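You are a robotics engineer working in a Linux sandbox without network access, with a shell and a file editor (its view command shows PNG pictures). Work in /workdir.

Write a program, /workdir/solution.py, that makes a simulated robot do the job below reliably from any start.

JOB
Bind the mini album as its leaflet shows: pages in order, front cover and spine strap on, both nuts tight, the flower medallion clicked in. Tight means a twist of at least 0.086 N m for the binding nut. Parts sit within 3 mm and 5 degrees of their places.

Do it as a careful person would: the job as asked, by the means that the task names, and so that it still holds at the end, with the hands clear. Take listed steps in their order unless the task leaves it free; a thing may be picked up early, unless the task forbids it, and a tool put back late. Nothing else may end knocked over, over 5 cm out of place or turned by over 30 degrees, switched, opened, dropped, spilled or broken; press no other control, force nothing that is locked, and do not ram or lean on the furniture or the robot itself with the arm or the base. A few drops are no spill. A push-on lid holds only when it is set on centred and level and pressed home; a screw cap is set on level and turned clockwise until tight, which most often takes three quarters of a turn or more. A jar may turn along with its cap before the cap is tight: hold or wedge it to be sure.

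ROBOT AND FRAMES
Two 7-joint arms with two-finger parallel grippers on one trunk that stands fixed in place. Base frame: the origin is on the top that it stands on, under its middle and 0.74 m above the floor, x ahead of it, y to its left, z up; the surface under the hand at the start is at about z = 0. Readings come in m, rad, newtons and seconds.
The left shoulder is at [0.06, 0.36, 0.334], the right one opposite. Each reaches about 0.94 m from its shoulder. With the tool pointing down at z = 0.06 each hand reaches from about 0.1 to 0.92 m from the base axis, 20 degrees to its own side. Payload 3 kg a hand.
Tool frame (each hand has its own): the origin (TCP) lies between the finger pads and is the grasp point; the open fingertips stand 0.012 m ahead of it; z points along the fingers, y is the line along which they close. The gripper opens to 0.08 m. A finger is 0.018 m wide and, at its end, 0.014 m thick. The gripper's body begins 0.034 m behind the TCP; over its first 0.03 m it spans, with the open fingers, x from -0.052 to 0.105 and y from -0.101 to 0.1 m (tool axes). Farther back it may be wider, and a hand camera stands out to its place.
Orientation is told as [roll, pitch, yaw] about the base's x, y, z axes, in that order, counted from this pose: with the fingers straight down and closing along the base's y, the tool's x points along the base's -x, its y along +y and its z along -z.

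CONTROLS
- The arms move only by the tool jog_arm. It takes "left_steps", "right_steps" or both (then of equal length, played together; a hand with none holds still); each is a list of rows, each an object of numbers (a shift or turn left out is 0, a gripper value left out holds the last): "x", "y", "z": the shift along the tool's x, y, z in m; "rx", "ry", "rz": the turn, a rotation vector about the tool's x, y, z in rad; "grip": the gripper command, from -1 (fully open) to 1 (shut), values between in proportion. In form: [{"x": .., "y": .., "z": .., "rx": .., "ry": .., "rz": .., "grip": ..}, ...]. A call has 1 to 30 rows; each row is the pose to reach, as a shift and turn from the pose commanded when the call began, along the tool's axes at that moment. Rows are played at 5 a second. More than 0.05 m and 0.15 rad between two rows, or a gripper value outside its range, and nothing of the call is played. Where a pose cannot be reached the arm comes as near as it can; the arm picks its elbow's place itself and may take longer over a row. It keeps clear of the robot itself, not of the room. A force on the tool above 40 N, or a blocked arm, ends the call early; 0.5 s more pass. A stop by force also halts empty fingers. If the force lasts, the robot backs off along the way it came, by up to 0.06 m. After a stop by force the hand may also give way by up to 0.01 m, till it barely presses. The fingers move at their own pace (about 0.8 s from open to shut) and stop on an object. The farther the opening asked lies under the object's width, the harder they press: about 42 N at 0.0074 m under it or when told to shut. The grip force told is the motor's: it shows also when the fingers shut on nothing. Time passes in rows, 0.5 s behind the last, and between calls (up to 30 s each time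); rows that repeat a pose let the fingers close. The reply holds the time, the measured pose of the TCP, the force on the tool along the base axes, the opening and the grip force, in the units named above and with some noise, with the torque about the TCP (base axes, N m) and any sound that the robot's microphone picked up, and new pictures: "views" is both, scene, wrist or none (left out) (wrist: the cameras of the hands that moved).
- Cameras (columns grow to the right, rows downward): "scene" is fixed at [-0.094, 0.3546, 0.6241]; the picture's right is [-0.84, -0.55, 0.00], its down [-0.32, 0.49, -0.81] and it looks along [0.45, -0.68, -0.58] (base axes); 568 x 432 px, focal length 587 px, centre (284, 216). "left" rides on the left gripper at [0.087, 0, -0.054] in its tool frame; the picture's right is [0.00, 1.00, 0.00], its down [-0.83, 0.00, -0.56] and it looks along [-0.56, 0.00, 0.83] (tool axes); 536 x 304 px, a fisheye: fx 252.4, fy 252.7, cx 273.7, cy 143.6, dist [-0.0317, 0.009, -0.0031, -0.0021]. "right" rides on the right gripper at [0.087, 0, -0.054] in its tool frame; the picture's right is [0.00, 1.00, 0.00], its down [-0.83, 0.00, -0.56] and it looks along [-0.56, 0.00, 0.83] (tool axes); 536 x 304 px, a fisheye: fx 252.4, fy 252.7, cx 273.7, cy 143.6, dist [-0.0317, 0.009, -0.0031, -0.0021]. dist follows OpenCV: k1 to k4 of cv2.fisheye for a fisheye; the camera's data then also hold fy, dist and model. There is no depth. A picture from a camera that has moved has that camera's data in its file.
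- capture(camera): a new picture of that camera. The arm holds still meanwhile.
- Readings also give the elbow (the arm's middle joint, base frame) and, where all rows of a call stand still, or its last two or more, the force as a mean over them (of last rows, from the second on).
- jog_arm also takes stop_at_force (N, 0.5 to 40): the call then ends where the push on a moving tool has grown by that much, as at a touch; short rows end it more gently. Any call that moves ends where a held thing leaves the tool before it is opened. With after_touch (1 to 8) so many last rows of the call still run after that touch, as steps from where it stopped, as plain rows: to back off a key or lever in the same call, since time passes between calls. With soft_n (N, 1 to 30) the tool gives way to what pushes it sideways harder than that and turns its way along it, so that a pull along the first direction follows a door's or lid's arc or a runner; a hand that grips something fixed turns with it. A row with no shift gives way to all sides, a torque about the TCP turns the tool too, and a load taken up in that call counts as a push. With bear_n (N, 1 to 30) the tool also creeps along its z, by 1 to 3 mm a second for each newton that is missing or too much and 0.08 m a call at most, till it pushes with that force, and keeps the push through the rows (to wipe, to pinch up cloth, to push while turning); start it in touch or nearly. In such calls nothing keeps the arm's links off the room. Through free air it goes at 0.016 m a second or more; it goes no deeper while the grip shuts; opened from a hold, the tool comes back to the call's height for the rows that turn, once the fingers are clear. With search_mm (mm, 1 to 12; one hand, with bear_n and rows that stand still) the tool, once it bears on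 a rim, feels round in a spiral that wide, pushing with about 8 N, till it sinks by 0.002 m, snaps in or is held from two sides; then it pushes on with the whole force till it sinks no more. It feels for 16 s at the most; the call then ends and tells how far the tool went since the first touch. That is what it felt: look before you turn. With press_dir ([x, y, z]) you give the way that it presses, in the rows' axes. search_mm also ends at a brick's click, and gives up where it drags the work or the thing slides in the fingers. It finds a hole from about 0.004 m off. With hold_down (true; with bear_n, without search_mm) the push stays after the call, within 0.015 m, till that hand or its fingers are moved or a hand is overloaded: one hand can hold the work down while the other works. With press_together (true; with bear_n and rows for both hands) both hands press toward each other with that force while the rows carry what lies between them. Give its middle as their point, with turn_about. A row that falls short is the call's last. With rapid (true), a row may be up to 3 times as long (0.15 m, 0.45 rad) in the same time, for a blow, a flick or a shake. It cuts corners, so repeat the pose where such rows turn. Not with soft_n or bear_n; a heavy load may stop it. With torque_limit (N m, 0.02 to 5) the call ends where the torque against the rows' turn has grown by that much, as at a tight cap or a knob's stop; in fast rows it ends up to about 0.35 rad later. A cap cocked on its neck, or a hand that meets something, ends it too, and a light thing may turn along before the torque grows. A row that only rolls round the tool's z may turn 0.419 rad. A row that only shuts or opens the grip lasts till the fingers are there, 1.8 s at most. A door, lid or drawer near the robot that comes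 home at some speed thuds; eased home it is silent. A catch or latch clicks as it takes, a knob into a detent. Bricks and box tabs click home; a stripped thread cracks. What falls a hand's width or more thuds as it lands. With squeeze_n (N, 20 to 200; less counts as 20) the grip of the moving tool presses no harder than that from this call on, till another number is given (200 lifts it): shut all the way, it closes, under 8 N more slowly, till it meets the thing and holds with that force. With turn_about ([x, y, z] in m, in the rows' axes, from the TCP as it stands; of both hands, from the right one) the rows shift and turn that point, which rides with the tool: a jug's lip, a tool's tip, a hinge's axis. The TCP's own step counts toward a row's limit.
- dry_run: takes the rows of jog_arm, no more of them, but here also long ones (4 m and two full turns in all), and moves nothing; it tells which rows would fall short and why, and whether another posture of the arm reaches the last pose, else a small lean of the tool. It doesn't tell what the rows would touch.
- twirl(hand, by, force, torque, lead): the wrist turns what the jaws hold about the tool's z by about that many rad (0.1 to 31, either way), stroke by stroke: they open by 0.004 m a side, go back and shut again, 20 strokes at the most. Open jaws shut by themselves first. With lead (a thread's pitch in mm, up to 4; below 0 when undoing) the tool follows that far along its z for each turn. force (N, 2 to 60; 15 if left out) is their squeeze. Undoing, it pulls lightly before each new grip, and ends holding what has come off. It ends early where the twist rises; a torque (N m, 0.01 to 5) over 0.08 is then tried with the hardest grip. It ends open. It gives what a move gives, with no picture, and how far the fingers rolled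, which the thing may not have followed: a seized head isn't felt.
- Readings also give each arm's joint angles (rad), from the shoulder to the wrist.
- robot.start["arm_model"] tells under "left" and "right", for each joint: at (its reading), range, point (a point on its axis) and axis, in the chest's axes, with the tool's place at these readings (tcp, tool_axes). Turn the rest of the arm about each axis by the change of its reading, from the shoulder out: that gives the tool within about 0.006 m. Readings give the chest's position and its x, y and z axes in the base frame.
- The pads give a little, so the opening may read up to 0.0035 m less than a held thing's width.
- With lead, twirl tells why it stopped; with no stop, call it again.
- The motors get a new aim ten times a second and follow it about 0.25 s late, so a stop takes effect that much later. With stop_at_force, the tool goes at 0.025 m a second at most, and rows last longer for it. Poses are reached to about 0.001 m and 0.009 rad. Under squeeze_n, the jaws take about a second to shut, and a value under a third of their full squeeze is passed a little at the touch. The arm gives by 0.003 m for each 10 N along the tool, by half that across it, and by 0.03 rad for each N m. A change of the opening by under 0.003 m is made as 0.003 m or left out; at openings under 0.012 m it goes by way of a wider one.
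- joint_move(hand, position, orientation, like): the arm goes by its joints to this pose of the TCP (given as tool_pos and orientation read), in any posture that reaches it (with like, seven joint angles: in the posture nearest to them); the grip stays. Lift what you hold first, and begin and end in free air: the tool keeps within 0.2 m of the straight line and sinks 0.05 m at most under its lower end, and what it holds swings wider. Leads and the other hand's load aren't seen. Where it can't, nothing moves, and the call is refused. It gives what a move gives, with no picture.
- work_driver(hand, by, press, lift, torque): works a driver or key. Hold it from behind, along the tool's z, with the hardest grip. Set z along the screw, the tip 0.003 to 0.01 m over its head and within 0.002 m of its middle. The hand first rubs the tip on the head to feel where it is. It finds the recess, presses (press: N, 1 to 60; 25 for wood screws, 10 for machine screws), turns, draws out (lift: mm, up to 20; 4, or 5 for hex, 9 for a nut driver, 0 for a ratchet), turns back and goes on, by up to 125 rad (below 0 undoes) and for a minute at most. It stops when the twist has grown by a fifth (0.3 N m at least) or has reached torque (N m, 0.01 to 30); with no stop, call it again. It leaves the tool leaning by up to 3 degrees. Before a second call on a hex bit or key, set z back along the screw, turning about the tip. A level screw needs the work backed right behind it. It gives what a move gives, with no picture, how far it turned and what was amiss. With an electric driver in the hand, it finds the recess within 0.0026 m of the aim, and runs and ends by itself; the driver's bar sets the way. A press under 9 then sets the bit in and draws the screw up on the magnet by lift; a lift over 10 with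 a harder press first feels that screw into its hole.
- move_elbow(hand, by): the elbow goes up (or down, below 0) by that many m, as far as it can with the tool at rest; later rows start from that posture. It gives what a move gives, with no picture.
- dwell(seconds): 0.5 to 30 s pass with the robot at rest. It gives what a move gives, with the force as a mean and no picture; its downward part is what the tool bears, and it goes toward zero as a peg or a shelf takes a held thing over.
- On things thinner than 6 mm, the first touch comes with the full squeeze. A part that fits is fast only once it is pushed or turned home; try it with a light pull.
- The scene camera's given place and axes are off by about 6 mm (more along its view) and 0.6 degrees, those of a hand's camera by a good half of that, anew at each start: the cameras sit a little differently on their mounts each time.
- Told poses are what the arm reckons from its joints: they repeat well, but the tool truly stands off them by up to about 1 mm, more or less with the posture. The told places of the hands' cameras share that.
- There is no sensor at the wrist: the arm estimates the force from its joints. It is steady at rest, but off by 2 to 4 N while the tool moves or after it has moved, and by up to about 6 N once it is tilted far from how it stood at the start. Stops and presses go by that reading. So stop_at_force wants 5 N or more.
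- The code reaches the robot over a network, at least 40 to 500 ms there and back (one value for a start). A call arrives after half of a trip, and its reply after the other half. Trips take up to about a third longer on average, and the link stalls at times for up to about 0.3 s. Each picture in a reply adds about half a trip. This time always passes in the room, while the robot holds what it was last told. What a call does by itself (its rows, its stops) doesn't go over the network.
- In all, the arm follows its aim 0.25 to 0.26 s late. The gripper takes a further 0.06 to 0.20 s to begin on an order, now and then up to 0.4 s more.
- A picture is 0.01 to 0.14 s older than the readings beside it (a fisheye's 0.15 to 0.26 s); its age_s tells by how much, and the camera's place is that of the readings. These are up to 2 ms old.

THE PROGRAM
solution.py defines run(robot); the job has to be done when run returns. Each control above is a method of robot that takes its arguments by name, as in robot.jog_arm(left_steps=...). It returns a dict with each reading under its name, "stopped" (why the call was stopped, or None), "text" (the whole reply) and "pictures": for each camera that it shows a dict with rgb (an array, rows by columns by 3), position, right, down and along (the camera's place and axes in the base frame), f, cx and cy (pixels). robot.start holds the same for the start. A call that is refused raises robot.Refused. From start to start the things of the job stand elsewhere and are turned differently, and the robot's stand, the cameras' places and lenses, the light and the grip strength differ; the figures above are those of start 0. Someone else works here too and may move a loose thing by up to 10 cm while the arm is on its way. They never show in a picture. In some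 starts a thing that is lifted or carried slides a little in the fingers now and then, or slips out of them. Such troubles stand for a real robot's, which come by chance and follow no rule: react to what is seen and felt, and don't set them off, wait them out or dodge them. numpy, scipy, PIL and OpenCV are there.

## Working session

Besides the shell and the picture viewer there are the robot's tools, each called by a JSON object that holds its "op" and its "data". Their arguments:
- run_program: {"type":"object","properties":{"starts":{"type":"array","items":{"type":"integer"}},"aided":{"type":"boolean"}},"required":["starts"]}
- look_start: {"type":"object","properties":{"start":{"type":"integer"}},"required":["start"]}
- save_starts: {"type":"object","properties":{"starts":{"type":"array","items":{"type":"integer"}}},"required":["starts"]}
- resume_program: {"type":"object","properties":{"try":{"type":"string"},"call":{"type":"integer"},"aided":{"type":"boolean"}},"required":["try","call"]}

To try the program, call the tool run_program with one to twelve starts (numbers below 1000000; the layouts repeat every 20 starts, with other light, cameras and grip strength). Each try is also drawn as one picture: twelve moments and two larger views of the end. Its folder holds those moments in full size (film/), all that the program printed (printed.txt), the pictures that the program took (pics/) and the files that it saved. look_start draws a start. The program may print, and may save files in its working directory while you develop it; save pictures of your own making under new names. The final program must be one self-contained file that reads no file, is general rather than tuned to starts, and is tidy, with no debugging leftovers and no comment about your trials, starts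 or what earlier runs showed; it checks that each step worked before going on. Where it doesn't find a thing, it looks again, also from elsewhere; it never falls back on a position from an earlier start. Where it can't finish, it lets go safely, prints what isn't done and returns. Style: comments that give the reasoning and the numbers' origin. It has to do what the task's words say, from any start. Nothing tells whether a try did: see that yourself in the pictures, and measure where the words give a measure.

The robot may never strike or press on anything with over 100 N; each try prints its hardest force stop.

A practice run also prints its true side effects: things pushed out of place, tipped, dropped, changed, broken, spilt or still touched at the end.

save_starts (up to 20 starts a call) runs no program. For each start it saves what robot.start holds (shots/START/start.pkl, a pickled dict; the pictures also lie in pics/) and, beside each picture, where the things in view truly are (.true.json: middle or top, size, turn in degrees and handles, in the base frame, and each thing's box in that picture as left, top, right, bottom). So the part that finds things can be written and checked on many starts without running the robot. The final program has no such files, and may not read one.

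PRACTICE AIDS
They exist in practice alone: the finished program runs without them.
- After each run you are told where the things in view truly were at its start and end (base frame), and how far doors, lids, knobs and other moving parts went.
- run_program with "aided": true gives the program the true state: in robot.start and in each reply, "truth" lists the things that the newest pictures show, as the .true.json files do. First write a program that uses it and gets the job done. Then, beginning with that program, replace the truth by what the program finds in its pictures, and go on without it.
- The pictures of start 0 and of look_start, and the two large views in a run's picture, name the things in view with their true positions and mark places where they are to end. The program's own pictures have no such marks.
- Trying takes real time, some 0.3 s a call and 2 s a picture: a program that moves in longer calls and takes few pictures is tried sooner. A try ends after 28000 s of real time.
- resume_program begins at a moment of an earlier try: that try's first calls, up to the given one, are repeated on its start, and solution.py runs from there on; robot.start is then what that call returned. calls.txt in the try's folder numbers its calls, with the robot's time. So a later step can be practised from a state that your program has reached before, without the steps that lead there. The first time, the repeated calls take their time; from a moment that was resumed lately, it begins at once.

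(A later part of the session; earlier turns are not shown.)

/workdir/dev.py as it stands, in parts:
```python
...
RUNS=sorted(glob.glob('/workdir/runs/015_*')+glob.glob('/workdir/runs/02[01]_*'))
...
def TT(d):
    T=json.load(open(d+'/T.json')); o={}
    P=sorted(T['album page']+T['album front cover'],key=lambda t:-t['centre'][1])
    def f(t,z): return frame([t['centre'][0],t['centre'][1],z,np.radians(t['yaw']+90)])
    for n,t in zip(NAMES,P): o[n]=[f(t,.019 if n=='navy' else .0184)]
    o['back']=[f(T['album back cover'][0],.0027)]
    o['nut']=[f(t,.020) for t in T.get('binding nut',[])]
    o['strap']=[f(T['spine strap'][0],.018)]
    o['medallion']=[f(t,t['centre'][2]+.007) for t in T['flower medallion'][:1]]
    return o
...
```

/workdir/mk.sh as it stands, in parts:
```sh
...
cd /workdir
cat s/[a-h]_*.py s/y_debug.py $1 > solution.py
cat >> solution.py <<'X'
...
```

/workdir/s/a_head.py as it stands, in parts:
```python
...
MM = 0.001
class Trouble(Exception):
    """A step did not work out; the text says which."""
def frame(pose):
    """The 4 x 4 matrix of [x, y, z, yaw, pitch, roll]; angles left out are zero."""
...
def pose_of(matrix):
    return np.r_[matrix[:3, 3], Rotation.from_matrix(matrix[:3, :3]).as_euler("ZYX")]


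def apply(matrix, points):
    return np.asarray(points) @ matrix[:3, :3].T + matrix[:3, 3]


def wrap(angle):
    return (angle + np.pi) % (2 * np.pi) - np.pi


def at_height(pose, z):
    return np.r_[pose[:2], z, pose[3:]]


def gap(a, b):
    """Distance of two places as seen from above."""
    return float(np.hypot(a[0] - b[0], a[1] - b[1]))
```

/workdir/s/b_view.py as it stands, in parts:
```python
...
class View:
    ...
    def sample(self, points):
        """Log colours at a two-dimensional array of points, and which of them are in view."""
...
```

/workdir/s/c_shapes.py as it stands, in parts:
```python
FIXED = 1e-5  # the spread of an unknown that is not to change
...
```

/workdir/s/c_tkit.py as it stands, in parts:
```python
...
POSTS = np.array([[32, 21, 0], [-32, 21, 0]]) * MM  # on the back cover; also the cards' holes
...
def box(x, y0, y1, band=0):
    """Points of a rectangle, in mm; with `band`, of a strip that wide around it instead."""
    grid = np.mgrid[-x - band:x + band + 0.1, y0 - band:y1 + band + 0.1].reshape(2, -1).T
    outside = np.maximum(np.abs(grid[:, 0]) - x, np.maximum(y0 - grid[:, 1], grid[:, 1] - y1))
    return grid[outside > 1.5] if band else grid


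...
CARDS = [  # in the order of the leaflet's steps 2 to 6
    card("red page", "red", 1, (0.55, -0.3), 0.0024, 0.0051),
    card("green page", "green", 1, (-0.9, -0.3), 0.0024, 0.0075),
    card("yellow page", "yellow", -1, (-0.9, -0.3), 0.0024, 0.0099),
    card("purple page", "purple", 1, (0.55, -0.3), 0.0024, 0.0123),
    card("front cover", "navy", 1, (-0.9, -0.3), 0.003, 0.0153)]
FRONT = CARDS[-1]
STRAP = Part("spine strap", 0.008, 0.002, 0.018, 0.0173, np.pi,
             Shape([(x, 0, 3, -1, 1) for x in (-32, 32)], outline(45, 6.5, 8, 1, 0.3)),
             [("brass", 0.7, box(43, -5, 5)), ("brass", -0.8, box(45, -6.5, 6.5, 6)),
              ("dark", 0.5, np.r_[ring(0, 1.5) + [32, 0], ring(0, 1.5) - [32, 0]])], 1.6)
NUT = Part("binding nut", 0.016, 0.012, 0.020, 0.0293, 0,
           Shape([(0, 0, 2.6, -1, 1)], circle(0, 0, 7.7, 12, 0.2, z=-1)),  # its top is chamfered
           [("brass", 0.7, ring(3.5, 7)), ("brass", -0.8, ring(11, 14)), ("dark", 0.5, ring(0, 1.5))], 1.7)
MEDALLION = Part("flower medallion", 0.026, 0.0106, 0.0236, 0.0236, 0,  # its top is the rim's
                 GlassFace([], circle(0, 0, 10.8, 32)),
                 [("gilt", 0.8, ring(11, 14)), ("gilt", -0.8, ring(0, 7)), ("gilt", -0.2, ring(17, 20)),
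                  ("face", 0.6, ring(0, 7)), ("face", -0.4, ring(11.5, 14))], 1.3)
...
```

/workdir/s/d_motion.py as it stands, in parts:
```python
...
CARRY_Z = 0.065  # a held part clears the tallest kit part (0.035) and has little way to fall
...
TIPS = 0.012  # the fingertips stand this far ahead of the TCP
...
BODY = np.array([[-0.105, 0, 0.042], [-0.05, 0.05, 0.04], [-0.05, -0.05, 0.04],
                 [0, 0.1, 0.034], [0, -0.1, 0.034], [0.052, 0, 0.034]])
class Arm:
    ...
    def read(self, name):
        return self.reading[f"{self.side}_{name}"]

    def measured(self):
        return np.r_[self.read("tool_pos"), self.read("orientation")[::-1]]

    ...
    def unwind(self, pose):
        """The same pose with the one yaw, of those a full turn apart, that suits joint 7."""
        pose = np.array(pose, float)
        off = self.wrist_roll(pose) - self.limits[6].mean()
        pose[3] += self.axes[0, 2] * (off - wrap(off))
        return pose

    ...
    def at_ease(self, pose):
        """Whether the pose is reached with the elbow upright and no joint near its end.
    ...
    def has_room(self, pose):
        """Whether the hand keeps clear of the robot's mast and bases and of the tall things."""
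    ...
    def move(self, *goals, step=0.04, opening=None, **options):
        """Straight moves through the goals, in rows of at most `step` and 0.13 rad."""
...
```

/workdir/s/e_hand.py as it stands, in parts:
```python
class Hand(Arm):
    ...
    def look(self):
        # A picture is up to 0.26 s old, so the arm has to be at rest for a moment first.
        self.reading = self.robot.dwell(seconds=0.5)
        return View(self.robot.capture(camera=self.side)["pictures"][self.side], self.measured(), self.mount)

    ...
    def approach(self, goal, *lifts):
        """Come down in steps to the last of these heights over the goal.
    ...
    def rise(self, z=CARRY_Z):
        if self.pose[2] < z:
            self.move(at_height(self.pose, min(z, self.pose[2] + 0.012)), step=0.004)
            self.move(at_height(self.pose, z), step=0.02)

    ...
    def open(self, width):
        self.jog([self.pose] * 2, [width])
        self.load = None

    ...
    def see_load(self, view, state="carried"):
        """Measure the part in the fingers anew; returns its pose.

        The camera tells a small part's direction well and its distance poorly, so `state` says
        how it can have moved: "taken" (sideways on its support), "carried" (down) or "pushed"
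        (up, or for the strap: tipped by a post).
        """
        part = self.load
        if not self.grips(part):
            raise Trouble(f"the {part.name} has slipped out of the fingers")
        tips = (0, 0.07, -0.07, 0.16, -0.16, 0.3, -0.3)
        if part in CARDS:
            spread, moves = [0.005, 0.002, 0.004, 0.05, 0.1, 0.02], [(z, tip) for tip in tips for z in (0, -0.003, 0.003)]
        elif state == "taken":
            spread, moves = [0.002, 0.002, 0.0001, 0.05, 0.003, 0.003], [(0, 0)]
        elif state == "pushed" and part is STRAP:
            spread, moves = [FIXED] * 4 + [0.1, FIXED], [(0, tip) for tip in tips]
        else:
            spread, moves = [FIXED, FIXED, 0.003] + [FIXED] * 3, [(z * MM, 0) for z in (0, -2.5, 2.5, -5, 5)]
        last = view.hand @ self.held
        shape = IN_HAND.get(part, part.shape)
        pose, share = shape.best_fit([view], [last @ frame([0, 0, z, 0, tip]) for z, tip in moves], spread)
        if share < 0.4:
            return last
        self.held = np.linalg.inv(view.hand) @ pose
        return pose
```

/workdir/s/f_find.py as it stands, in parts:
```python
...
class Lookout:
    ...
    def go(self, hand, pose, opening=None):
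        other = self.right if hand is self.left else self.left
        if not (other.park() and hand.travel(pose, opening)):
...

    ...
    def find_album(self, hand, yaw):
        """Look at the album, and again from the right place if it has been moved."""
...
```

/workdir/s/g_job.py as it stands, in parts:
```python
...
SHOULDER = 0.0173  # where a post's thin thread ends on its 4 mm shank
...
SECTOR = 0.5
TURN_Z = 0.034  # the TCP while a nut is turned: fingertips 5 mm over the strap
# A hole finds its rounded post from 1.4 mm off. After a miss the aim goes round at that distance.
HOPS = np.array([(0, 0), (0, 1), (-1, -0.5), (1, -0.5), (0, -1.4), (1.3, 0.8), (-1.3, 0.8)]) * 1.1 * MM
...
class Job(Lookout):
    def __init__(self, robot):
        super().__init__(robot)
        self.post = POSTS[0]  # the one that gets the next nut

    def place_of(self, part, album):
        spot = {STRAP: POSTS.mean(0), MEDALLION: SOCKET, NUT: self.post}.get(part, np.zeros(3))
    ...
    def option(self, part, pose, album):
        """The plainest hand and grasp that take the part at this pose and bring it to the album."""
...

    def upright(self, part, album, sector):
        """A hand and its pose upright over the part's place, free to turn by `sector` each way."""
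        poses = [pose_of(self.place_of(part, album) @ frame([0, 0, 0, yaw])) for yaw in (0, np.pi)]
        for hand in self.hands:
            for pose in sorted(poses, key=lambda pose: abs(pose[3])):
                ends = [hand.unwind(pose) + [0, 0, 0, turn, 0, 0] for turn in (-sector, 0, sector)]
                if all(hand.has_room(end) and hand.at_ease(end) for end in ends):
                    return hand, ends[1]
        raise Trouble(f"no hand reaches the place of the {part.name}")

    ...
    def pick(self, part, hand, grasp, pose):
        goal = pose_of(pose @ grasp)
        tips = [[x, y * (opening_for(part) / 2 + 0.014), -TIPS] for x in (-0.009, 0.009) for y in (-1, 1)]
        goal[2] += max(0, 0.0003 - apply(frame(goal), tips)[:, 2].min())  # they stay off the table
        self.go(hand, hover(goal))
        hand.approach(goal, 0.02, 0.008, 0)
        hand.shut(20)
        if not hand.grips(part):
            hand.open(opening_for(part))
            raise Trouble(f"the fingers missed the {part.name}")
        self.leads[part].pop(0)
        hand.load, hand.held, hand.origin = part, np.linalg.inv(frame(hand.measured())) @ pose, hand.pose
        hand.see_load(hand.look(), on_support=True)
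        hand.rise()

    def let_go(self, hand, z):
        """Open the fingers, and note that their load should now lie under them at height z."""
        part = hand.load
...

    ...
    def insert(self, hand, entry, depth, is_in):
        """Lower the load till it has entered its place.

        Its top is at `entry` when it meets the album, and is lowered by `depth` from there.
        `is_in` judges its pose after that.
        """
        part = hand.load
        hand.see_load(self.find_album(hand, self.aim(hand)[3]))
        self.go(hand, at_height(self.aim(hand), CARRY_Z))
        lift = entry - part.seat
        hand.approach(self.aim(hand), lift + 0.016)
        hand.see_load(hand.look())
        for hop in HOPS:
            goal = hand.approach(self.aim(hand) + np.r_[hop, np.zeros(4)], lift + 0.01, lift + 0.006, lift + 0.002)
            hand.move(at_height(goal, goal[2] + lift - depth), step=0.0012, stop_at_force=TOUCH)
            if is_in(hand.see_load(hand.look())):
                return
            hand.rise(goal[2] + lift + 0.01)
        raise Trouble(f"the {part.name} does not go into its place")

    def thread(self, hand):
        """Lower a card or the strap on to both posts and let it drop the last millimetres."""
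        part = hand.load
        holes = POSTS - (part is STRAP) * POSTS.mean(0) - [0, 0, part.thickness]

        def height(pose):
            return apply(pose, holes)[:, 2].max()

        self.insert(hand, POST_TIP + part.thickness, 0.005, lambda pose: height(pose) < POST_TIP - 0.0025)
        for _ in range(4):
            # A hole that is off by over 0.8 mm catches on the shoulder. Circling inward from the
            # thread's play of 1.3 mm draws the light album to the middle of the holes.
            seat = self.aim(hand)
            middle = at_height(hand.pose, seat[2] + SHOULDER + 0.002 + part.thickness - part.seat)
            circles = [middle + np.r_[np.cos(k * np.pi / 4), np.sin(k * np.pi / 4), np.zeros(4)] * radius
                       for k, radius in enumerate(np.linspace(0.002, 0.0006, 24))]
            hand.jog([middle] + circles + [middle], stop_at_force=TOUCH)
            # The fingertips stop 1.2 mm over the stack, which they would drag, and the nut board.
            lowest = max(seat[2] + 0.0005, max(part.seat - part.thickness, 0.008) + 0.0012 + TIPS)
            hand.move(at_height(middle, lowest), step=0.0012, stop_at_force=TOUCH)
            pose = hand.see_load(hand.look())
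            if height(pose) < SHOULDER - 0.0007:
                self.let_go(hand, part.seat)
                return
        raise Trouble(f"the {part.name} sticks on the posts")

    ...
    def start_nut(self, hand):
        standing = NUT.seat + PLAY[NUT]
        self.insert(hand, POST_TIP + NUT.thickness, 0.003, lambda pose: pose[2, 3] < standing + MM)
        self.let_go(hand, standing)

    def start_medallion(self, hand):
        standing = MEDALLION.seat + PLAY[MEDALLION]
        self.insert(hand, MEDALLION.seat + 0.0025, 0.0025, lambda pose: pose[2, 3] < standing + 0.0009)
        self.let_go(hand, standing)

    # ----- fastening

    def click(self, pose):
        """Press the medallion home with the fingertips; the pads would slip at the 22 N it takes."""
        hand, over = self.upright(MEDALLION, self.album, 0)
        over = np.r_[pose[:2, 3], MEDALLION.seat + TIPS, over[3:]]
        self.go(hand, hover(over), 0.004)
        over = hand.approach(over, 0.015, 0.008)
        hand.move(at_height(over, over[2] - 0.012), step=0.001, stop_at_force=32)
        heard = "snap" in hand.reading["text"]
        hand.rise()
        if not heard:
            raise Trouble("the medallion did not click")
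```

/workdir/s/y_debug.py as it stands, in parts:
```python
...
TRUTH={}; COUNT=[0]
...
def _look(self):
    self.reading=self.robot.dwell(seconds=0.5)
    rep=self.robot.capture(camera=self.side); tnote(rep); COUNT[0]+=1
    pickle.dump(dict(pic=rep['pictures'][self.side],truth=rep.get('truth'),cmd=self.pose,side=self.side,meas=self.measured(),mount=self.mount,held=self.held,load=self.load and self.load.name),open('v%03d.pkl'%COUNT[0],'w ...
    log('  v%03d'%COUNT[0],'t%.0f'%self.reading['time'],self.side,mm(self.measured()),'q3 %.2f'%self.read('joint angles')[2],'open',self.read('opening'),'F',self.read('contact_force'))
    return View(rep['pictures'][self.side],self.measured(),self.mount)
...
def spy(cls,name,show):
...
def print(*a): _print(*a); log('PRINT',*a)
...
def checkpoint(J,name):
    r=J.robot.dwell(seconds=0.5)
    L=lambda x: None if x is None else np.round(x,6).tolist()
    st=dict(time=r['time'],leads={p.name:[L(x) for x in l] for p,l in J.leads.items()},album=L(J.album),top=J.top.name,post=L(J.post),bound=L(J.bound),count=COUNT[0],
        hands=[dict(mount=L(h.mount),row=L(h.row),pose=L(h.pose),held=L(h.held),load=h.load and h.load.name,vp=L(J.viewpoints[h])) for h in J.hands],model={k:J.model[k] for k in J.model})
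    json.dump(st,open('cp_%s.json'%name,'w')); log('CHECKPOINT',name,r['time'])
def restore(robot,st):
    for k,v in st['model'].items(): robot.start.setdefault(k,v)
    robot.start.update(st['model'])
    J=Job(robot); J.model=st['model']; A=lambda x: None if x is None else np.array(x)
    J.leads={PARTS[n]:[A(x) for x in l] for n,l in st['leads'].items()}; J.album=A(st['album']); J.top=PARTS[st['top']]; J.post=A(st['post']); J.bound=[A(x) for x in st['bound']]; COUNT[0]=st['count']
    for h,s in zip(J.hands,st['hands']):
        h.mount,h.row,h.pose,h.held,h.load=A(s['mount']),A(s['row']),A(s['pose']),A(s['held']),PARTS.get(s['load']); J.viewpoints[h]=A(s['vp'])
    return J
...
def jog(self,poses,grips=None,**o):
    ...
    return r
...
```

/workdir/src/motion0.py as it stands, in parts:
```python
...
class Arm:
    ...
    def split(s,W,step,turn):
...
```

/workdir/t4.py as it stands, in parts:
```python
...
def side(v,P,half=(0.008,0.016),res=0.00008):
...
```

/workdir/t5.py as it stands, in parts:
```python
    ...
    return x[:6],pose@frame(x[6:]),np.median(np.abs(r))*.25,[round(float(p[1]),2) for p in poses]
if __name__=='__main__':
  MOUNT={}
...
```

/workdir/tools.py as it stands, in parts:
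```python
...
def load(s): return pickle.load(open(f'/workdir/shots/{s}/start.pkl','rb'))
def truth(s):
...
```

```bash
cd /workdir && python - <<'X'
s=open('s/e_hand.py').read()
s=s.replace('[0.002, 0.002, 0.0001, 0.05, 0.003, 0.003], [(0, 0)]','[0.002, 0.002] + [FIXED] * 4, [(0, 0)]')
open('s/e_hand.py','w').write(s)
s=open('s/g_job.py').read()
s=s.replace('''        hand.see_load(hand.look(), on_support=True)
''','''        if part is STRAP:  # the pads square it up
            hand.held = hand.held @ frame([0, 0, 0, -pose_of(hand.held)[3]])
        hand.see_load(hand.look(), "taken")
''')
s=s.replace('if is_in(hand.see_load(hand.look())):','if is_in(hand.see_load(hand.look(), "pushed")):')
s=s.replace('''            pose = hand.see_load(hand.look())
            if height(pose) < SHOULDER - 0.0007:''','''            if height(hand.see_load(hand.look(), "pushed")) < SHOULDER - 0.0007:''')
s=s.replace('> 0.75]','> 0.9]')
s=s.replace('''    def upright(self, part, album, sector):
        """A hand and its pose upright over the part's place, free to turn by `sector` each way."""''','''    def upright(self, part, album, turns=(0,)):
        """A hand and its pose upright over the part's place, from which it can make these turns."""''')
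s=s.replace('''                ends = [hand.unwind(pose) + [0, 0, 0, turn, 0, 0] for turn in (-sector, 0, sector)]
                if all(hand.has_room(end) and hand.at_ease(end) for end in ends):
                    return hand, ends[1]''','''                ends = [turned(hand.unwind(pose), turn) for turn in turns]
                if all(hand.has_room(end) and hand.at_ease(end) for end in ends):
                    return hand, hand.unwind(pose)''')
s=s.replace('self.upright(MEDALLION, self.album, 0)','self.upright(MEDALLION, self.album)')
s=s.replace('''TURN_Z = 0.034  # the TCP while a nut is turned: fingertips 5 mm over the strap
''','''CREEP = 0.4  # the thread's friction turns the album by up to this much during one nut's strokes
NUT_TURNS = (-SECTOR - CREEP, -CREEP, 0, SECTOR)
TURN_Z = 0.034  # the TCP while a nut is turned: fingertips 5 mm over the strap
''')
s=s.replace('''        self.post = POSTS[0]  # the one that gets the next nut
''','''        self.post = POSTS[0]  # the one that gets the next nut
        self.run_down = 0  # how far that nut has been turned
''')
s=s.replace('''        self.let_go(hand, standing)

    def start_medallion''','''        self.let_go(hand, standing)
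        self.run_down = 0

    def start_medallion''')
s=s.replace('''    # ----- fastening
''','''    # ----- fastening

    def stroke(self, hand, middle, half, step):
        """Take a new grip on the nut and turn it clockwise from `half` before to `half` after the
        middle pose, bearing on it. Returns the push at the end."""
        free = at_height(hand.pose, middle[2])
        back = list(np.linspace(free, turned(middle, half), 4))
        # The arm gives 1 mm for 2.4 N here, so 6 mm make 14 N; the pads hold about 21 N.
        pressed = at_height(middle, middle[2] - 0.006)
        turns = [turned(pressed, turn) for turn in np.linspace(half, -half, round(2 * half / step) + 1)]
        grips = [None, NUT_OPEN, None, None, None, 0]
        if not hand.jog([free] + back + back[-1:] + turns, grips, squeeze_n=200) or not hand.grips(NUT):
            raise Trouble("the fingers lost the nut")
        return hand.read("contact_force")[2]

    def see_swing(self, view):
        """How far the album has turned about the nut in the fingers, by its navy cover."""
        turns = np.arange(-1.6, 0.3, 0.01)
        pivot = frame([*view.hand[:2, 3], FRONT.seat, pose_of(self.album)[3]])
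        score = 0
        for sign, points in ((1, box(50, -29, 12.5)), (-1, box(50, -29, 12.5, 10))):
            points = np.c_[points * MM, np.zeros(len(points))] - self.post
            shades, seen = view.sample(np.array([apply(pivot @ frame([0, 0, 0, turn]), points) for turn in turns]))
            score += sign * (np.clip(shades[..., 2] - shades[..., 1], 0, 0.2) * seen).sum(1)
        return turns[score.argmax()]

    def screw(self, _):
        """Run the nut down and tighten it.

        There is no room for the other hand to hold the album, so the push on the nut holds it, and
        also gauges the twist: the album only turns along at 0.016 N m for each newton of push.
        With 7 N or more that is over 0.11 N m, against the 0.086 N m asked for.
        """
        hand, over = self.upright(NUT, self.album, NUT_TURNS)
        self.find_album(hand, over[3])
        hand, over = self.upright(NUT, self.album, NUT_TURNS)
        self.go(hand, at_height(over, CARRY_Z), NUT_OPEN)
        over = hand.approach(at_height(over, TURN_Z), 0.015, 0.006, 0)
        unloaded, swing, proofs = hand.read("contact_force")[2], 0, 0
        try:
            while self.run_down < 9 * 2 * np.pi and swing > -CREEP:
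                # The nut meets the strap after 5.9 turns. Short strokes from 5.5 on keep the album
                # from swinging far.
                half, step = (SECTOR, 0.25) if self.run_down < 5.5 * 2 * np.pi else (0.3, 0.1)
                push = self.stroke(hand, turned(over, swing), half, step) - unloaded
                self.run_down += 2 * half
                last, swing = swing, self.see_swing(hand.look())
                if swing < last - 0.1:
                    # Without the push, the tight nut carries the album back to where it lay.
                    free = at_height(hand.pose, hand.measured()[2] + 0.0005)
                    hand.move(free, turned(free, -swing))
                    swing, proofs = 0, proofs + (push > 7)
                    if proofs == 3:
                        self.bound.append(self.post)
                        return
            raise Trouble("the nut is not tight yet")
        finally:
            hand.jog([at_height(hand.pose, hand.measured()[2] + 0.0005)] * 2, [None, NUT_OPEN])
            hand.rise()
''')
s=s.replace('''TURN_Z = 0.034''','''NUT_OPEN = 0.024
TURN_Z = 0.034''')
open('s/g_job.py','w').write(s)
s=open('s/a_head.py').read()
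s=s.replace('''def gap(a, b):''','''def turned(pose, angle):
    return pose + np.array([0, 0, 0, angle, 0, 0])


def gap(a, b):''')
open('s/a_head.py','w').write(s)
s=open('s/y_debug.py').read()
s+='''
def nutinfo():
    a=TRUTH['album back cover'][0]; return a['yaw'],[((t['yaw']-a['yaw'])%360,t['centre'][2]) for t in TRUTH.get('binding nut',[]) if gap(t['centre'],a['centre'])<.05]
spy(Job,'see_swing',lambda s,r,v:('%.2f'%r,'turns %.2f'%(s.run_down/2/np.pi))+(('T %.2f'%wrap(np.radians(nutinfo()[0]+90)-pose_of(s.album)[3]),nutinfo()[1]) if TRUTH else ()))
'''
s=s.replace("'F',self.read('contact_force'))","'F',self.read('contact_force'),'Mz',self.read('moment')[2],'g',self.read('finger_force'))")
s=s.replace("bound=L(J.bound),","bound=L(J.bound),run_down=J.run_down,").replace("COUNT[0]=st['count']","COUNT[0]=st['count']; J.run_down=st.get('run_down',0)")
open('s/y_debug.py','w').write(s)
X
cat > t23.py <<'X'
from dev import *
import types
def layout(s):
    T=truth(s)
    for d in RUNS:
        if int(d.split('start')[-1])%20==s and os.path.exists(d+'/T.json'):
            T=T+[t for l in json.load(open(d+'/T.json')).values() for t in l]
    def g(n):
        o=[]
        for t in T:
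            if t['name']==n and all(gap(t['centre'],q['centre'])>.01 for q in o): o.append(t)
        return o
    f=lambda t,z: frame([*t['centre'][:2],z,np.radians(t['yaw']+90)])
    F=f(g('album front cover')[0],.019)
    P={CARDS[i]:[F@frame([0,k*.088,0])] for i,k in ((0,-2),(1,2),(2,-1),(3,1),(4,0))}
    P[STRAP]=[f(g('spine strap')[0],.018)]; P[NUT]=[f(t,.02) for t in g('binding nut')]; P[MEDALLION]=[f(g('flower medallion')[0],.0236)]
    J=Job(types.SimpleNamespace(start=load(s))); J.leads=P; J.album=f(g('album back cover')[0],0)
    for h in J.hands: h.row=P[CARDS[1]][0]
    return J
if __name__=='__main__':
  for s in range(20):
    J=layout(s); o='L%2d'%s
    for part in CARDS+[STRAP,NUT,MEDALLION]:
        for i,p in enumerate(J.leads[part]):
            J.post=POSTS[i]; r=J.option(part,p,J.album)
            o+=' %s:%s'%(part.name[:3],'----' if r is None else r[0].side[0]+('%.0f/%.1f'%tuple(pose_of(p@r[1])[3:5]*[57.3,1])).replace('/0.0','').replace('/-0.0',''))
    for post in POSTS:
        J.post=post
        try: h,p=J.upright(NUT,J.album,NUT_TURNS); o+=' S:%s%.0f'%(h.side[0],p[3]*57.3)
        except Trouble: o+=' S:----'
    try: h,p=J.upright(MEDALLION,J.album); o+=' C:%s%.0f'%(h.side[0],p[3]*57.3)
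    except Trouble: o+=' C:----'
    print(o)
X
time python t23.py
```

```text
L 0 red:r2/-0.2 gre:l2 yel:l2 pur:l2 fro:l2 spi:l25 bin:l-143/-0.2 bin:l37/0.6 flo:l-5 S:---- S:l7 C:l7
L 1 red:l2 gre:l2 yel:l2 pur:l2 fro:l2 spi:l7 bin:l-97/-0.2 bin:l-105/-0.3 flo:l7 S:l-12 S:l-12 C:l-12
L 2 red:l0 gre:l0 yel:l0 pur:l0 fro:l0 spi:l21 bin:l-46/-0.2 bin:l-76/-0.2 flo:l6 S:l-4 S:l-184 C:l-4
L 3 red:l0 gre:l0 yel:l0 pur:l0 fro:l0 spi:l-7 bin:l4 bin:l4 flo:l-7 S:l-24 S:l-24 C:l-24
L 4 red:l3 gre:l3 yel:l3 pur:l3 fro:l3 spi:l28 bin:l1 bin:l1 flo:l-2 S:l-167 S:l-167 C:l13
L 5 red:l2 gre:l2 yel:l2 pur:l2 fro:l2 spi:r-3 bin:l-36/-0.2 bin:l-50/-0.2 flo:l-3 S:l-12 S:l-12 C:l-12
L 6 red:l2 gre:l2 yel:l2 pur:l2 fro:l2 spi:l-10 bin:l-84/-0.2 bin:l-114/-0.2 flo:l5 S:l-151 S:l-151 C:l29
L 7 red:l-2 gre:l-2 yel:l-2 pur:l-2 fro:l-2 spi:l-36 bin:l-105/-0.2 bin:l-93/-0.2 flo:l-6 S:l-2 S:l-2 C:l-2
L 8 red:l3 gre:l3 yel:l3 pur:l3 fro:l3 spi:r-3 bin:l-61/-0.2 bin:l-95/-0.2 flo:l-3 S:l8 S:l-172 C:l8
L 9 red:r-2 gre:r-2 yel:r-2 pur:r-2 fro:r-2 spi:r-26 bin:l3 bin:l-110/-0.2 flo:l4 S:l-107 S:l-107 C:l-107
L10 red:l0 gre:l0 yel:l0 pur:l0 fro:l0 spi:l21 bin:l-104/-0.2 bin:l-119/-0.2 flo:l6 S:l2 S:l2 C:l2
L11 red:l-1 gre:l-1 yel:l-1 pur:l-1 fro:l-1 spi:r8 bin:l-102/-0.2 bin:l-116/-0.2 flo:l-7 S:l-25 S:l-25 C:l-25
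L12 red:l-1 gre:l-1 yel:l-1 pur:l-1 fro:l-1 spi:l160/-0.2 bin:l-89/-0.2 bin:l-93/-0.2 flo:l85/-0.2 S:l-108 S:l-108 C:l-108
L13 red:l2 gre:l2 yel:l2 pur:l2 fro:l2 spi:r-26 bin:l-38/-0.2 bin:---- flo:l4 S:l-162 S:l-162 C:l18
L14 red:---- gre:---- yel:---- pur:---- fro:---- spi:---- bin:r3/0.5 bin:r-14/-0.2 flo:l-3/-0.2 S:---- S:---- C:----
L15 red:l0 gre:l0 yel:l0 pur:l0 fro:l0 spi:l4 bin:l-101/-0.2 bin:l-126/-0.2 flo:l5 S:l-5 S:l-5 C:l-5
L16 red:l4 gre:l4 yel:l4 pur:l4 fro:l4 spi:l4 bin:l6 bin:l6 flo:l3 S:l-9 S:l-9 C:l-9
L17 red:l3 gre:l3 yel:l3 pur:l3 fro:l3 spi:l-14 bin:l3 bin:l3 flo:l1 S:l1 S:l1 C:l1
L18 red:l-1 gre:l-1 yel:l-1 pur:l-1 fro:l-1 spi:l17 bin:l7 bin:l-98/-0.2 flo:l2 S:l8 S:l-172 C:l8
L19 red:l-4 gre:l-4 yel:l-4 pur:l-4 fro:l-4 spi:r-20 bin:l-49/-0.2 bin:---- flo:l85/-0.2 S:l-170 S:l-170 C:l10
real	0m4.189s
user	0m4.168s
sys	0m0.036s
```

```bash
cd /workdir && cat > t24.py <<'X'
from t23 import *
for s in (13,19,2,5,11,12,7,8):
    J=layout(s); h=J.left; other=h.base*[1,-1]
    p=min(J.leads[NUT],key=lambda p:gap(p[:2,3],other)); print('L',s,p[:2,3]*1000,'base',other*1000,'dist %.0f'%(gap(p[:2,3],other)*1000))
    if s not in (13,19): continue
    for pitch in (-.25,-.35,-.45,.55,.7,.85):
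        best=None
        for yaw in np.arange(-np.pi,np.pi,np.pi/36):
            over=.0035+TIPS*np.cos(pitch)+.009*abs(np.sin(pitch))-TIPS
            g=np.r_[p[:2,3],.02+over,yaw,pitch,0]
            if not h.at_ease(h.unwind(g)): continue
            body=apply(frame(g),BODY); m=min(gap(b,other) for b in body); w=gap(apply(frame(g),[0,0,.27]),other)
            if best is None or m>best[0]: best=(m,w,yaw,body[:,2].min())
        print('   pitch',pitch,np.array(best)*[1000,1000,57.3,1000])
X
python t24.py; grep -h -i "refus\|short" runs/01[6-9]*/printed.txt | cut -c1-250 | sort | uniq -c | sort -rn | head -8; for r in 016 017 018; do echo == $r; head -c 1500 runs/${r}_*/printed.txt; done
```

```text
L 13 [ 110. -225.] base [  60.1 -359.9] dist 144
   pitch -0.25 [115.07 199.51 -70.01  40.07]
   pitch -0.35 [117.95 222.65 -70.01  29.31]
   pitch -0.45 [121.19 245.45 -70.01  18.37]
   pitch 0.55 [ 99.82  86.44 -75.01  28.24]
   pitch 0.7 [106.75 299.07  30.    18.98]
   pitch 0.85 [115.57 326.7   30.     9.55]
L 19 [ 119. -221.] base [  59.9 -359.9] dist 151
   pitch -0.25 [120.7  207.68 -75.01  40.07]
   pitch -0.35 [ 123.93  228.35 -155.01   29.31]
   pitch -0.45 [127.26 253.97 -75.01  18.37]
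   pitch 0.55 [106.25 276.14 105.01  28.24]
   pitch 0.7 [113.85 307.23 105.01  18.98]
   pitch 0.85 [122.9  335.96  30.     9.55]
L 2 [ 117. -218.] base [  60.1 -360. ] dist 153
L 5 [  97. -195.] base [  59.9 -360. ] dist 169
L 11 [ 195. -286.] base [  59.9 -360.2] dist 154
L 12 [ 197. -262.] base [  59.9 -359.9] dist 168
L 7 [ 199. -264.] base [  60.1 -360. ] dist 169
L 8 [ 150. -233.] base [  60.2 -360. ] dist 156
== 016
== 017
== 018
```

```bash
cd /workdir && cat > t24.py <<'X'
from t23 import *
for s in (0,1,3,4,9,13,14,15,16,19):
    J=layout(s); T=truth(s); o='L%d'%s
    for n,parts in (('trim board',[STRAP,MEDALLION]),('nut board',[NUT]),('page board',[FRONT])):
        t=[t for t in T if t['name']==n]
        if not t: continue
        t=t[0]; B=frame([*t['centre'][:2],0,np.radians(t['yaw']+90)])
        o+=' | %s %s '%(n[:4],np.round(np.array(t['size'])*1000).astype(int).tolist())+' '.join(str(np.round(pose_of(np.linalg.inv(B)@p)[[0,1,3]]*[1000,1000,57.3]).astype(int).tolist()) for q in parts for p in J.leads[q])
    print(o)
X
python t24.py
```

```text
L0 | nut  [100, 70, 8] [0, 25, 180] [-16, -18, 180] | page [440, 100, 16] [0, 0, 0]
L1 | nut  [100, 70, 8] [-19, 17, 158] [0, -25, 180] | page [440, 100, 16] [0, 0, 0]
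L3
L4 | nut  [100, 70, 8] [0, 25, -180] [1, -25, -180] | page [440, 100, 16] [0, 0, 0]
L9 | page [440, 100, 16] [0, 0, 0]
L13
L14
L15 | nut  [100, 70, 8] [3, 45, 174] [-12, -3, 104] | page [440, 100, 16] [0, 0, 0]
L16 | nut  [100, 70, 8] [0, 25, 180] [0, -24, 180] | page [440, 100, 16] [0, 0, 0]
L19 | page [440, 100, 16] [0, 0, 0]
```

```bash
cd /workdir && wc -l s/*.py && cat s/a_head.py s/b_view.py s/c_shapes.py
```

```text
   53 s/a_head.py
   49 s/b_view.py
  168 s/c_shapes.py
  156 s/c_tkit.py
  188 s/d_motion.py
   94 s/e_hand.py
  188 s/f_find.py
  307 s/g_job.py
   72 s/y_debug.py
   34 s/z_1.py
   52 s/z_2.py
   18 s/z_3.py
 1379 total
"""Bind the mini album: pages in the leaflet's order, front cover, strap, two nuts, medallion.

Lengths are metres, angles radians, all in the base frame unless said otherwise. A hand's pose is
[x, y, z, yaw, pitch, roll]; at yaw 0 the hand camera rides behind the fingers and looks along +x.
A positive pitch lifts the camera side. A part's pose is a 4 x 4 matrix.
"""
from dataclasses import dataclass
from itertools import takewhile

import cv2
import numpy as np
from scipy.spatial.transform import Rotation

MM = 0.001


class Trouble(Exception):
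    """A step did not work out; the text says which."""


def frame(pose):
    """The 4 x 4 matrix of [x, y, z, yaw, pitch, roll]; angles left out are zero."""
    pose = np.r_[pose, np.zeros(6 - len(pose))]
    matrix = np.eye(4)
    matrix[:3, :3] = Rotation.from_euler("ZYX", pose[3:]).as_matrix()
    matrix[:3, 3] = pose[:3]
    return matrix


def pose_of(matrix):
    return np.r_[matrix[:3, 3], Rotation.from_matrix(matrix[:3, :3]).as_euler("ZYX")]


def apply(matrix, points):
    return np.asarray(points) @ matrix[:3, :3].T + matrix[:3, 3]


def wrap(angle):
    return (angle + np.pi) % (2 * np.pi) - np.pi


def at_height(pose, z):
    return np.r_[pose[:2], z, pose[3:]]


def turned(pose, angle):
    return pose + np.array([0, 0, 0, angle, 0, 0])


def gap(a, b):
    """Distance of two places as seen from above."""
    return float(np.hypot(a[0] - b[0], a[1] - b[1]))


# ------------------------------------------------------------------------------------ pictures

CAMERA = np.array([-0.087, 0, 0.054])  # its place on the hand, from the robot's data sheet


class View:
    """A picture of a hand camera (fisheye), with the geometry to measure in it."""

    def __init__(self, picture, hand_pose, mount):
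        # The camera's place follows from the hand's reading, so that seeing and moving share
        # their errors.
        self.hand = frame(hand_pose)
        self.told = Rotation.from_matrix(np.array([picture["right"], picture["down"], picture["along"]]).T)
        self.focal = np.array([picture["f"], picture["fy"]])
        self.centre = np.array([picture["cx"], picture["cy"]])
        self.distortion = np.r_[picture["dist"][::-1], 1]
        self.remount(mount)
        # On a logarithmic scale a shadow only adds a constant; the 12 keeps the grain of dark
        # pixels small. The grey top fills most of any picture and gives the colour cast.
        shades = np.log(picture["rgb"].astype(np.float32) + 12)
        tints = (shades - shades.mean(2, keepdims=True))[(picture["rgb"].min(2) > 40)
                                                         & (picture["rgb"].max(2) < 240)][::7]
        cast = np.zeros(3, np.float32)
        for radius in (0.25, 0.15, 0.1, 0.06, 0.06):
            near = np.linalg.norm(tints - cast, axis=1) < radius
            cast = np.median(tints[near], axis=0) if near.any() else cast
        self.shades = shades - cast

    def remount(self, mount):
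        """Correct the camera's nominal pose by a shift on the hand and a turn about its own axes."""
        self.place = apply(self.hand, CAMERA + mount[:3])
        self.axes = (self.told * Rotation.from_rotvec(mount[3:])).as_matrix()

    def project(self, points):
        local = (points - self.place) @ self.axes
        sideways = np.hypot(local[..., 0], local[..., 1]) + 1e-12
        angle = np.arctan2(sideways, local[..., 2])
        scale = angle * np.polyval(self.distortion, np.minimum(angle, 1.3) ** 2) / sideways
        return local[..., :2] * scale[..., None] * self.focal + self.centre

    def sample(self, points):
        """Log colours at a two-dimensional array of points, and which of them are in view."""
        pixels = self.project(points).astype(np.float32)
        height, width = self.shades.shape[:2]
        seen = (pixels > 1).all(-1) & (pixels[..., 0] < width - 2) & (pixels[..., 1] < height - 2)
        seen &= np.linalg.norm((pixels - self.centre) / self.focal, axis=-1) < 0.98  # image circle
        return cv2.remap(self.shades, pixels, None, cv2.INTER_CUBIC, borderMode=cv2.BORDER_REPLICATE), seen


FIXED = 1e-5  # the spread of an unknown that is not to change


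def solve(residuals, spread):
    """Robust least squares. Residuals come in standard deviations; `spread` is how far each
    unknown is expected to be from zero."""
    spread = np.asarray(spread, float)
    x = np.zeros(len(spread))
    for turn in range(8):
        miss = residuals(x)
        slopes = np.array([residuals(x + d) - miss for d in np.eye(len(x)) * 1e-6]).T / 1e-6
        tolerance = max(2.0, np.median(np.abs(miss)) * 0.7 ** turn * 3)
        weights = 1 / (1 + (miss / tolerance) ** 2)
        normal = slopes.T @ (weights[:, None] * slopes) + np.diag(spread ** -2)
        x -= np.linalg.solve(normal, slopes.T @ (weights * miss) + x / spread ** 2)
    return x


def line(start, end, count, normal, weight=1.0):
    """Edge features (x, y, z, normal x, normal y, weight) along a straight edge, in mm."""
    return [(*(np.add(start, np.subtract(end, start) * t)), 0, *normal, weight)
            for t in (np.arange(count) + 0.5) / count]


def circle(x, y, radius, count, weight=1.0, z=0):
    angles = np.arange(count) * 2 * np.pi / count
    return [(x + radius * c, y + radius * s, z, c, s, weight) for c, s in zip(np.cos(angles), np.sin(angles))]


def outline(x, y, along, across, weight):
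    return (line((-x, y), (x, y), along, (0, 1), weight) + line((-x, -y), (x, -y), along, (0, -1), weight)
            + line((x, -y), (x, y), across, (1, 0), weight) + line((-x, -y), (-x, y), across, (-1, 0), weight))


class Shape:
    """What a part shows on its top face: spots (motifs, holes) and edges, in mm from its middle.

    A spot is (x, y, radius, +1 if lighter than its ground or -1 if darker, weight).
    """

    def __init__(self, spots, edges):
        self.spots = np.array(spots, float).reshape(-1, 5) * [MM, MM, MM, 1, 1]
        self.edges = np.array(edges, float).reshape(-1, 6) * [MM, MM, MM, 1, 1, 1]

    def find_spots(self, view, pose):
        """Where the spots' centres appear, in the part's frame, and which were found."""
        steps = np.linspace(-1.8, 1.8, 25)
        patch = np.dstack([*np.meshgrid(steps, steps), np.zeros((25, 25))]).reshape(-1, 3)
        reach = np.linalg.norm(patch, axis=1)
        centres = np.c_[self.spots[:, :2], np.zeros(len(self.spots))]
        for _ in range(2):
            points = centres[:, None] + patch * self.spots[:, 2, None, None]
            shades, seen = view.sample(apply(pose, points))
            grey = np.exp(shades).mean(2)
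            ring = (reach > 1.35) & (reach < 1.8)
            # The ground is a slope, as the hand's own soft shadow often crosses the part.
            terms = np.c_[patch[:, :2], np.ones(len(patch))]
            ground = np.linalg.lstsq(terms[ring], np.log(grey[:, ring]).T, rcond=None)[0].T @ terms.T
            signal = (grey / np.exp(ground) - 1) * self.spots[:, 3, None]
            peak = np.percentile(signal[:, reach < 1.2], 92, axis=1)
            mass = np.clip(signal - 0.3 * peak[:, None], 0, None) * (reach < 1.4)
            centres = (mass[..., None] * points).sum(1) / (mass.sum(1)[:, None] + 1e-12)
        found = seen.all(1) & (peak > 0.02) & (peak > 1.5 * np.median(np.abs(signal[:, ring]), axis=1))
        return centres, found

    def find_edges(self, view, pose, reach):
        """Where the edges appear, within `reach` along their normals, and which were found."""
        normals = np.c_[self.edges[:, 3:5], np.zeros(len(self.edges))]
        tangents = np.cross([0, 0, 1], normals)
        steps = np.linspace(-1, 1, 41) * (reach + MM)
        points = self.edges[:, None, :3] + normals[:, None] * steps[:, None]
        strips = [view.sample(apply(pose, points + tangents[:, None] * t * MM)) for t in (-0.7, 0, 0.7)]
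        colours = np.mean([np.exp(shades) for shades, _ in strips], axis=0)
        slope = np.linalg.norm(np.gradient(colours, axis=1), axis=2) / colours.mean((1, 2))[:, None]
        slope = cv2.GaussianBlur(slope, (0, 1), 0.25 * MM / (steps[1] - steps[0]))
        crest = (slope > np.roll(slope, 1, 1)) & (slope >= np.roll(slope, -1, 1))
        crest[:, [0, -1]] = False
        merit = slope * crest * np.exp(-(steps / reach) ** 2)
        rows, best = np.arange(len(slope)), merit.argmax(1).clip(1, 39)
        before, top, after = (slope[rows, best + k] for k in (-1, 0, 1))
        shift = steps[best] + (steps[1] - steps[0]) * (after - before) / (4 * top - 2 * before - 2 * after + 1e-12)
        found = strips[1][1].all(1) & crest[rows, best] & (top / (steps[1] - steps[0]) * MM > 0.06)
        return self.edges[:, :3] + normals * shift[:, None], found

    def matches(self, view, pose, reach=1.5 * MM):
        """Each feature found as: model point, its pixel, and the weighted pixel direction in
        which it counts. Also the share of all features that lie where the pose puts them."""
        points, pixels, ways, good = [], [], [], []
        if len(self.spots):
            seen_at, found = self.find_spots(view, pose)
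            model = np.c_[self.spots[:, :2], np.zeros(len(found))]
            for way in np.eye(2):
                points.append(model[found])
                pixels.append(view.project(apply(pose, seen_at[found])))
                ways.append(way * self.spots[found, 4:])
            good.append(found & (self.slack(view, pose, model, seen_at) < 1))
        seen_at, found = self.find_edges(view, pose, reach)
        model, along = self.edges[:, :3], np.c_[-self.edges[:, 4], self.edges[:, 3], 0 * found] * MM
        tangent = view.project(apply(pose, model + along)) - view.project(apply(pose, model))
        across = tangent[:, ::-1] * [1, -1] / np.linalg.norm(tangent, axis=1)[:, None]
        points.append(model[found])
        pixels.append(view.project(apply(pose, seen_at[found])))
        ways.append((across * self.edges[:, 5:])[found])
        good.append(found & (self.slack(view, pose, model, seen_at) < 1))
        return np.vstack(points), np.vstack(pixels), np.vstack(ways), np.concatenate(good).mean()

    @staticmethod
    def slack(view, pose, model, seen_at):
        """Misfit in units of what counts as a match: 0.6 mm or 0.8 pixels, whichever is more."""
        pixels = np.linalg.norm(view.project(apply(pose, model)) - view.project(apply(pose, seen_at)), axis=1)
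        return np.minimum(pixels / 0.8, np.linalg.norm(model - seen_at, axis=1) / (0.6 * MM))

    def fit(self, views, pose, spread):
        """The pose that fits the views best, near the given one, and the share that matches.

        `spread` tells how far off the given pose may be: in the part's x, y, z, yaw, pitch, roll.
        """
        change = np.zeros(6)
        for reach in (3 * MM, 1.5 * MM, MM):
            found = [self.matches(view, pose @ frame(change), reach) for view in views]
            if sum(len(f[0]) for f in found) < 6:
                return pose, 0.0
            change = solve(lambda x: misfit(views, found, pose @ frame(x)), spread)
        pose = pose @ frame(change)
        return pose, min(self.matches(view, pose, MM)[3] for view in views)

    def best_fit(self, views, guesses, spread):
        """The best of the fits from several guesses, as a fit only finds what is within 3 mm."""
        best = guesses[0], 0.0
        for guess in guesses:
            pose, share = self.fit(views, guess, spread)
            if share > best[1] + 0.1:  # the likelier guesses come first
                best = pose, share
            if best[1] > 0.85:
                break
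        return best

    def triangulate(self, sightings, spread):
        """The one pose that explains several sightings (view, pose), and its share."""
        views, found = zip(*((view, self.matches(view, pose)) for view, pose in sightings))
        pose = sightings[0][1]
        return self.fit(views, pose @ frame(solve(lambda x: misfit(views, found, pose @ frame(x)), spread)), spread)


class GlassFace(Shape):
    """A disc of glass in a brass rim: on each ray from its middle, the edge is where the picture
    first turns yellow. That holds even when the disc leans."""

    def find_edges(self, view, pose, reach):
        normals = np.c_[self.edges[:, 3:5], np.zeros(len(self.edges))]
        steps = np.linspace(-9, 7, 49) * MM
        shades, seen = view.sample(apply(pose, self.edges[:, None, :3] + normals[:, None] * steps[:, None]))
        yellow = cv2.GaussianBlur(shades[..., 1] - shades[..., 2], (0, 1), 1.0)
        yellow -= np.median(yellow[:, :8])
        peak = np.minimum(yellow.max(1), 0.5)
        yellow -= 0.5 * peak[:, None]
        rows, first = np.arange(len(yellow)), (yellow > 0).argmax(1)
        before, after = yellow[rows, first - 1], yellow[rows, first]
        shift = steps[first] - (steps[1] - steps[0]) * after / (after - before + 1e-9)
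        return self.edges[:, :3] + normals * shift[:, None], seen.all(1) & (peak > 0.2) & (first > 0)


def misfit(views, found, pose):
    """Residuals of matched features; a good one is placed to about 0.25 pixels."""
    return np.concatenate([((view.project(apply(pose, points)) - pixels) * ways).sum(1) / 0.25
                           for view, (points, pixels, ways, _) in zip(views, found)])
```

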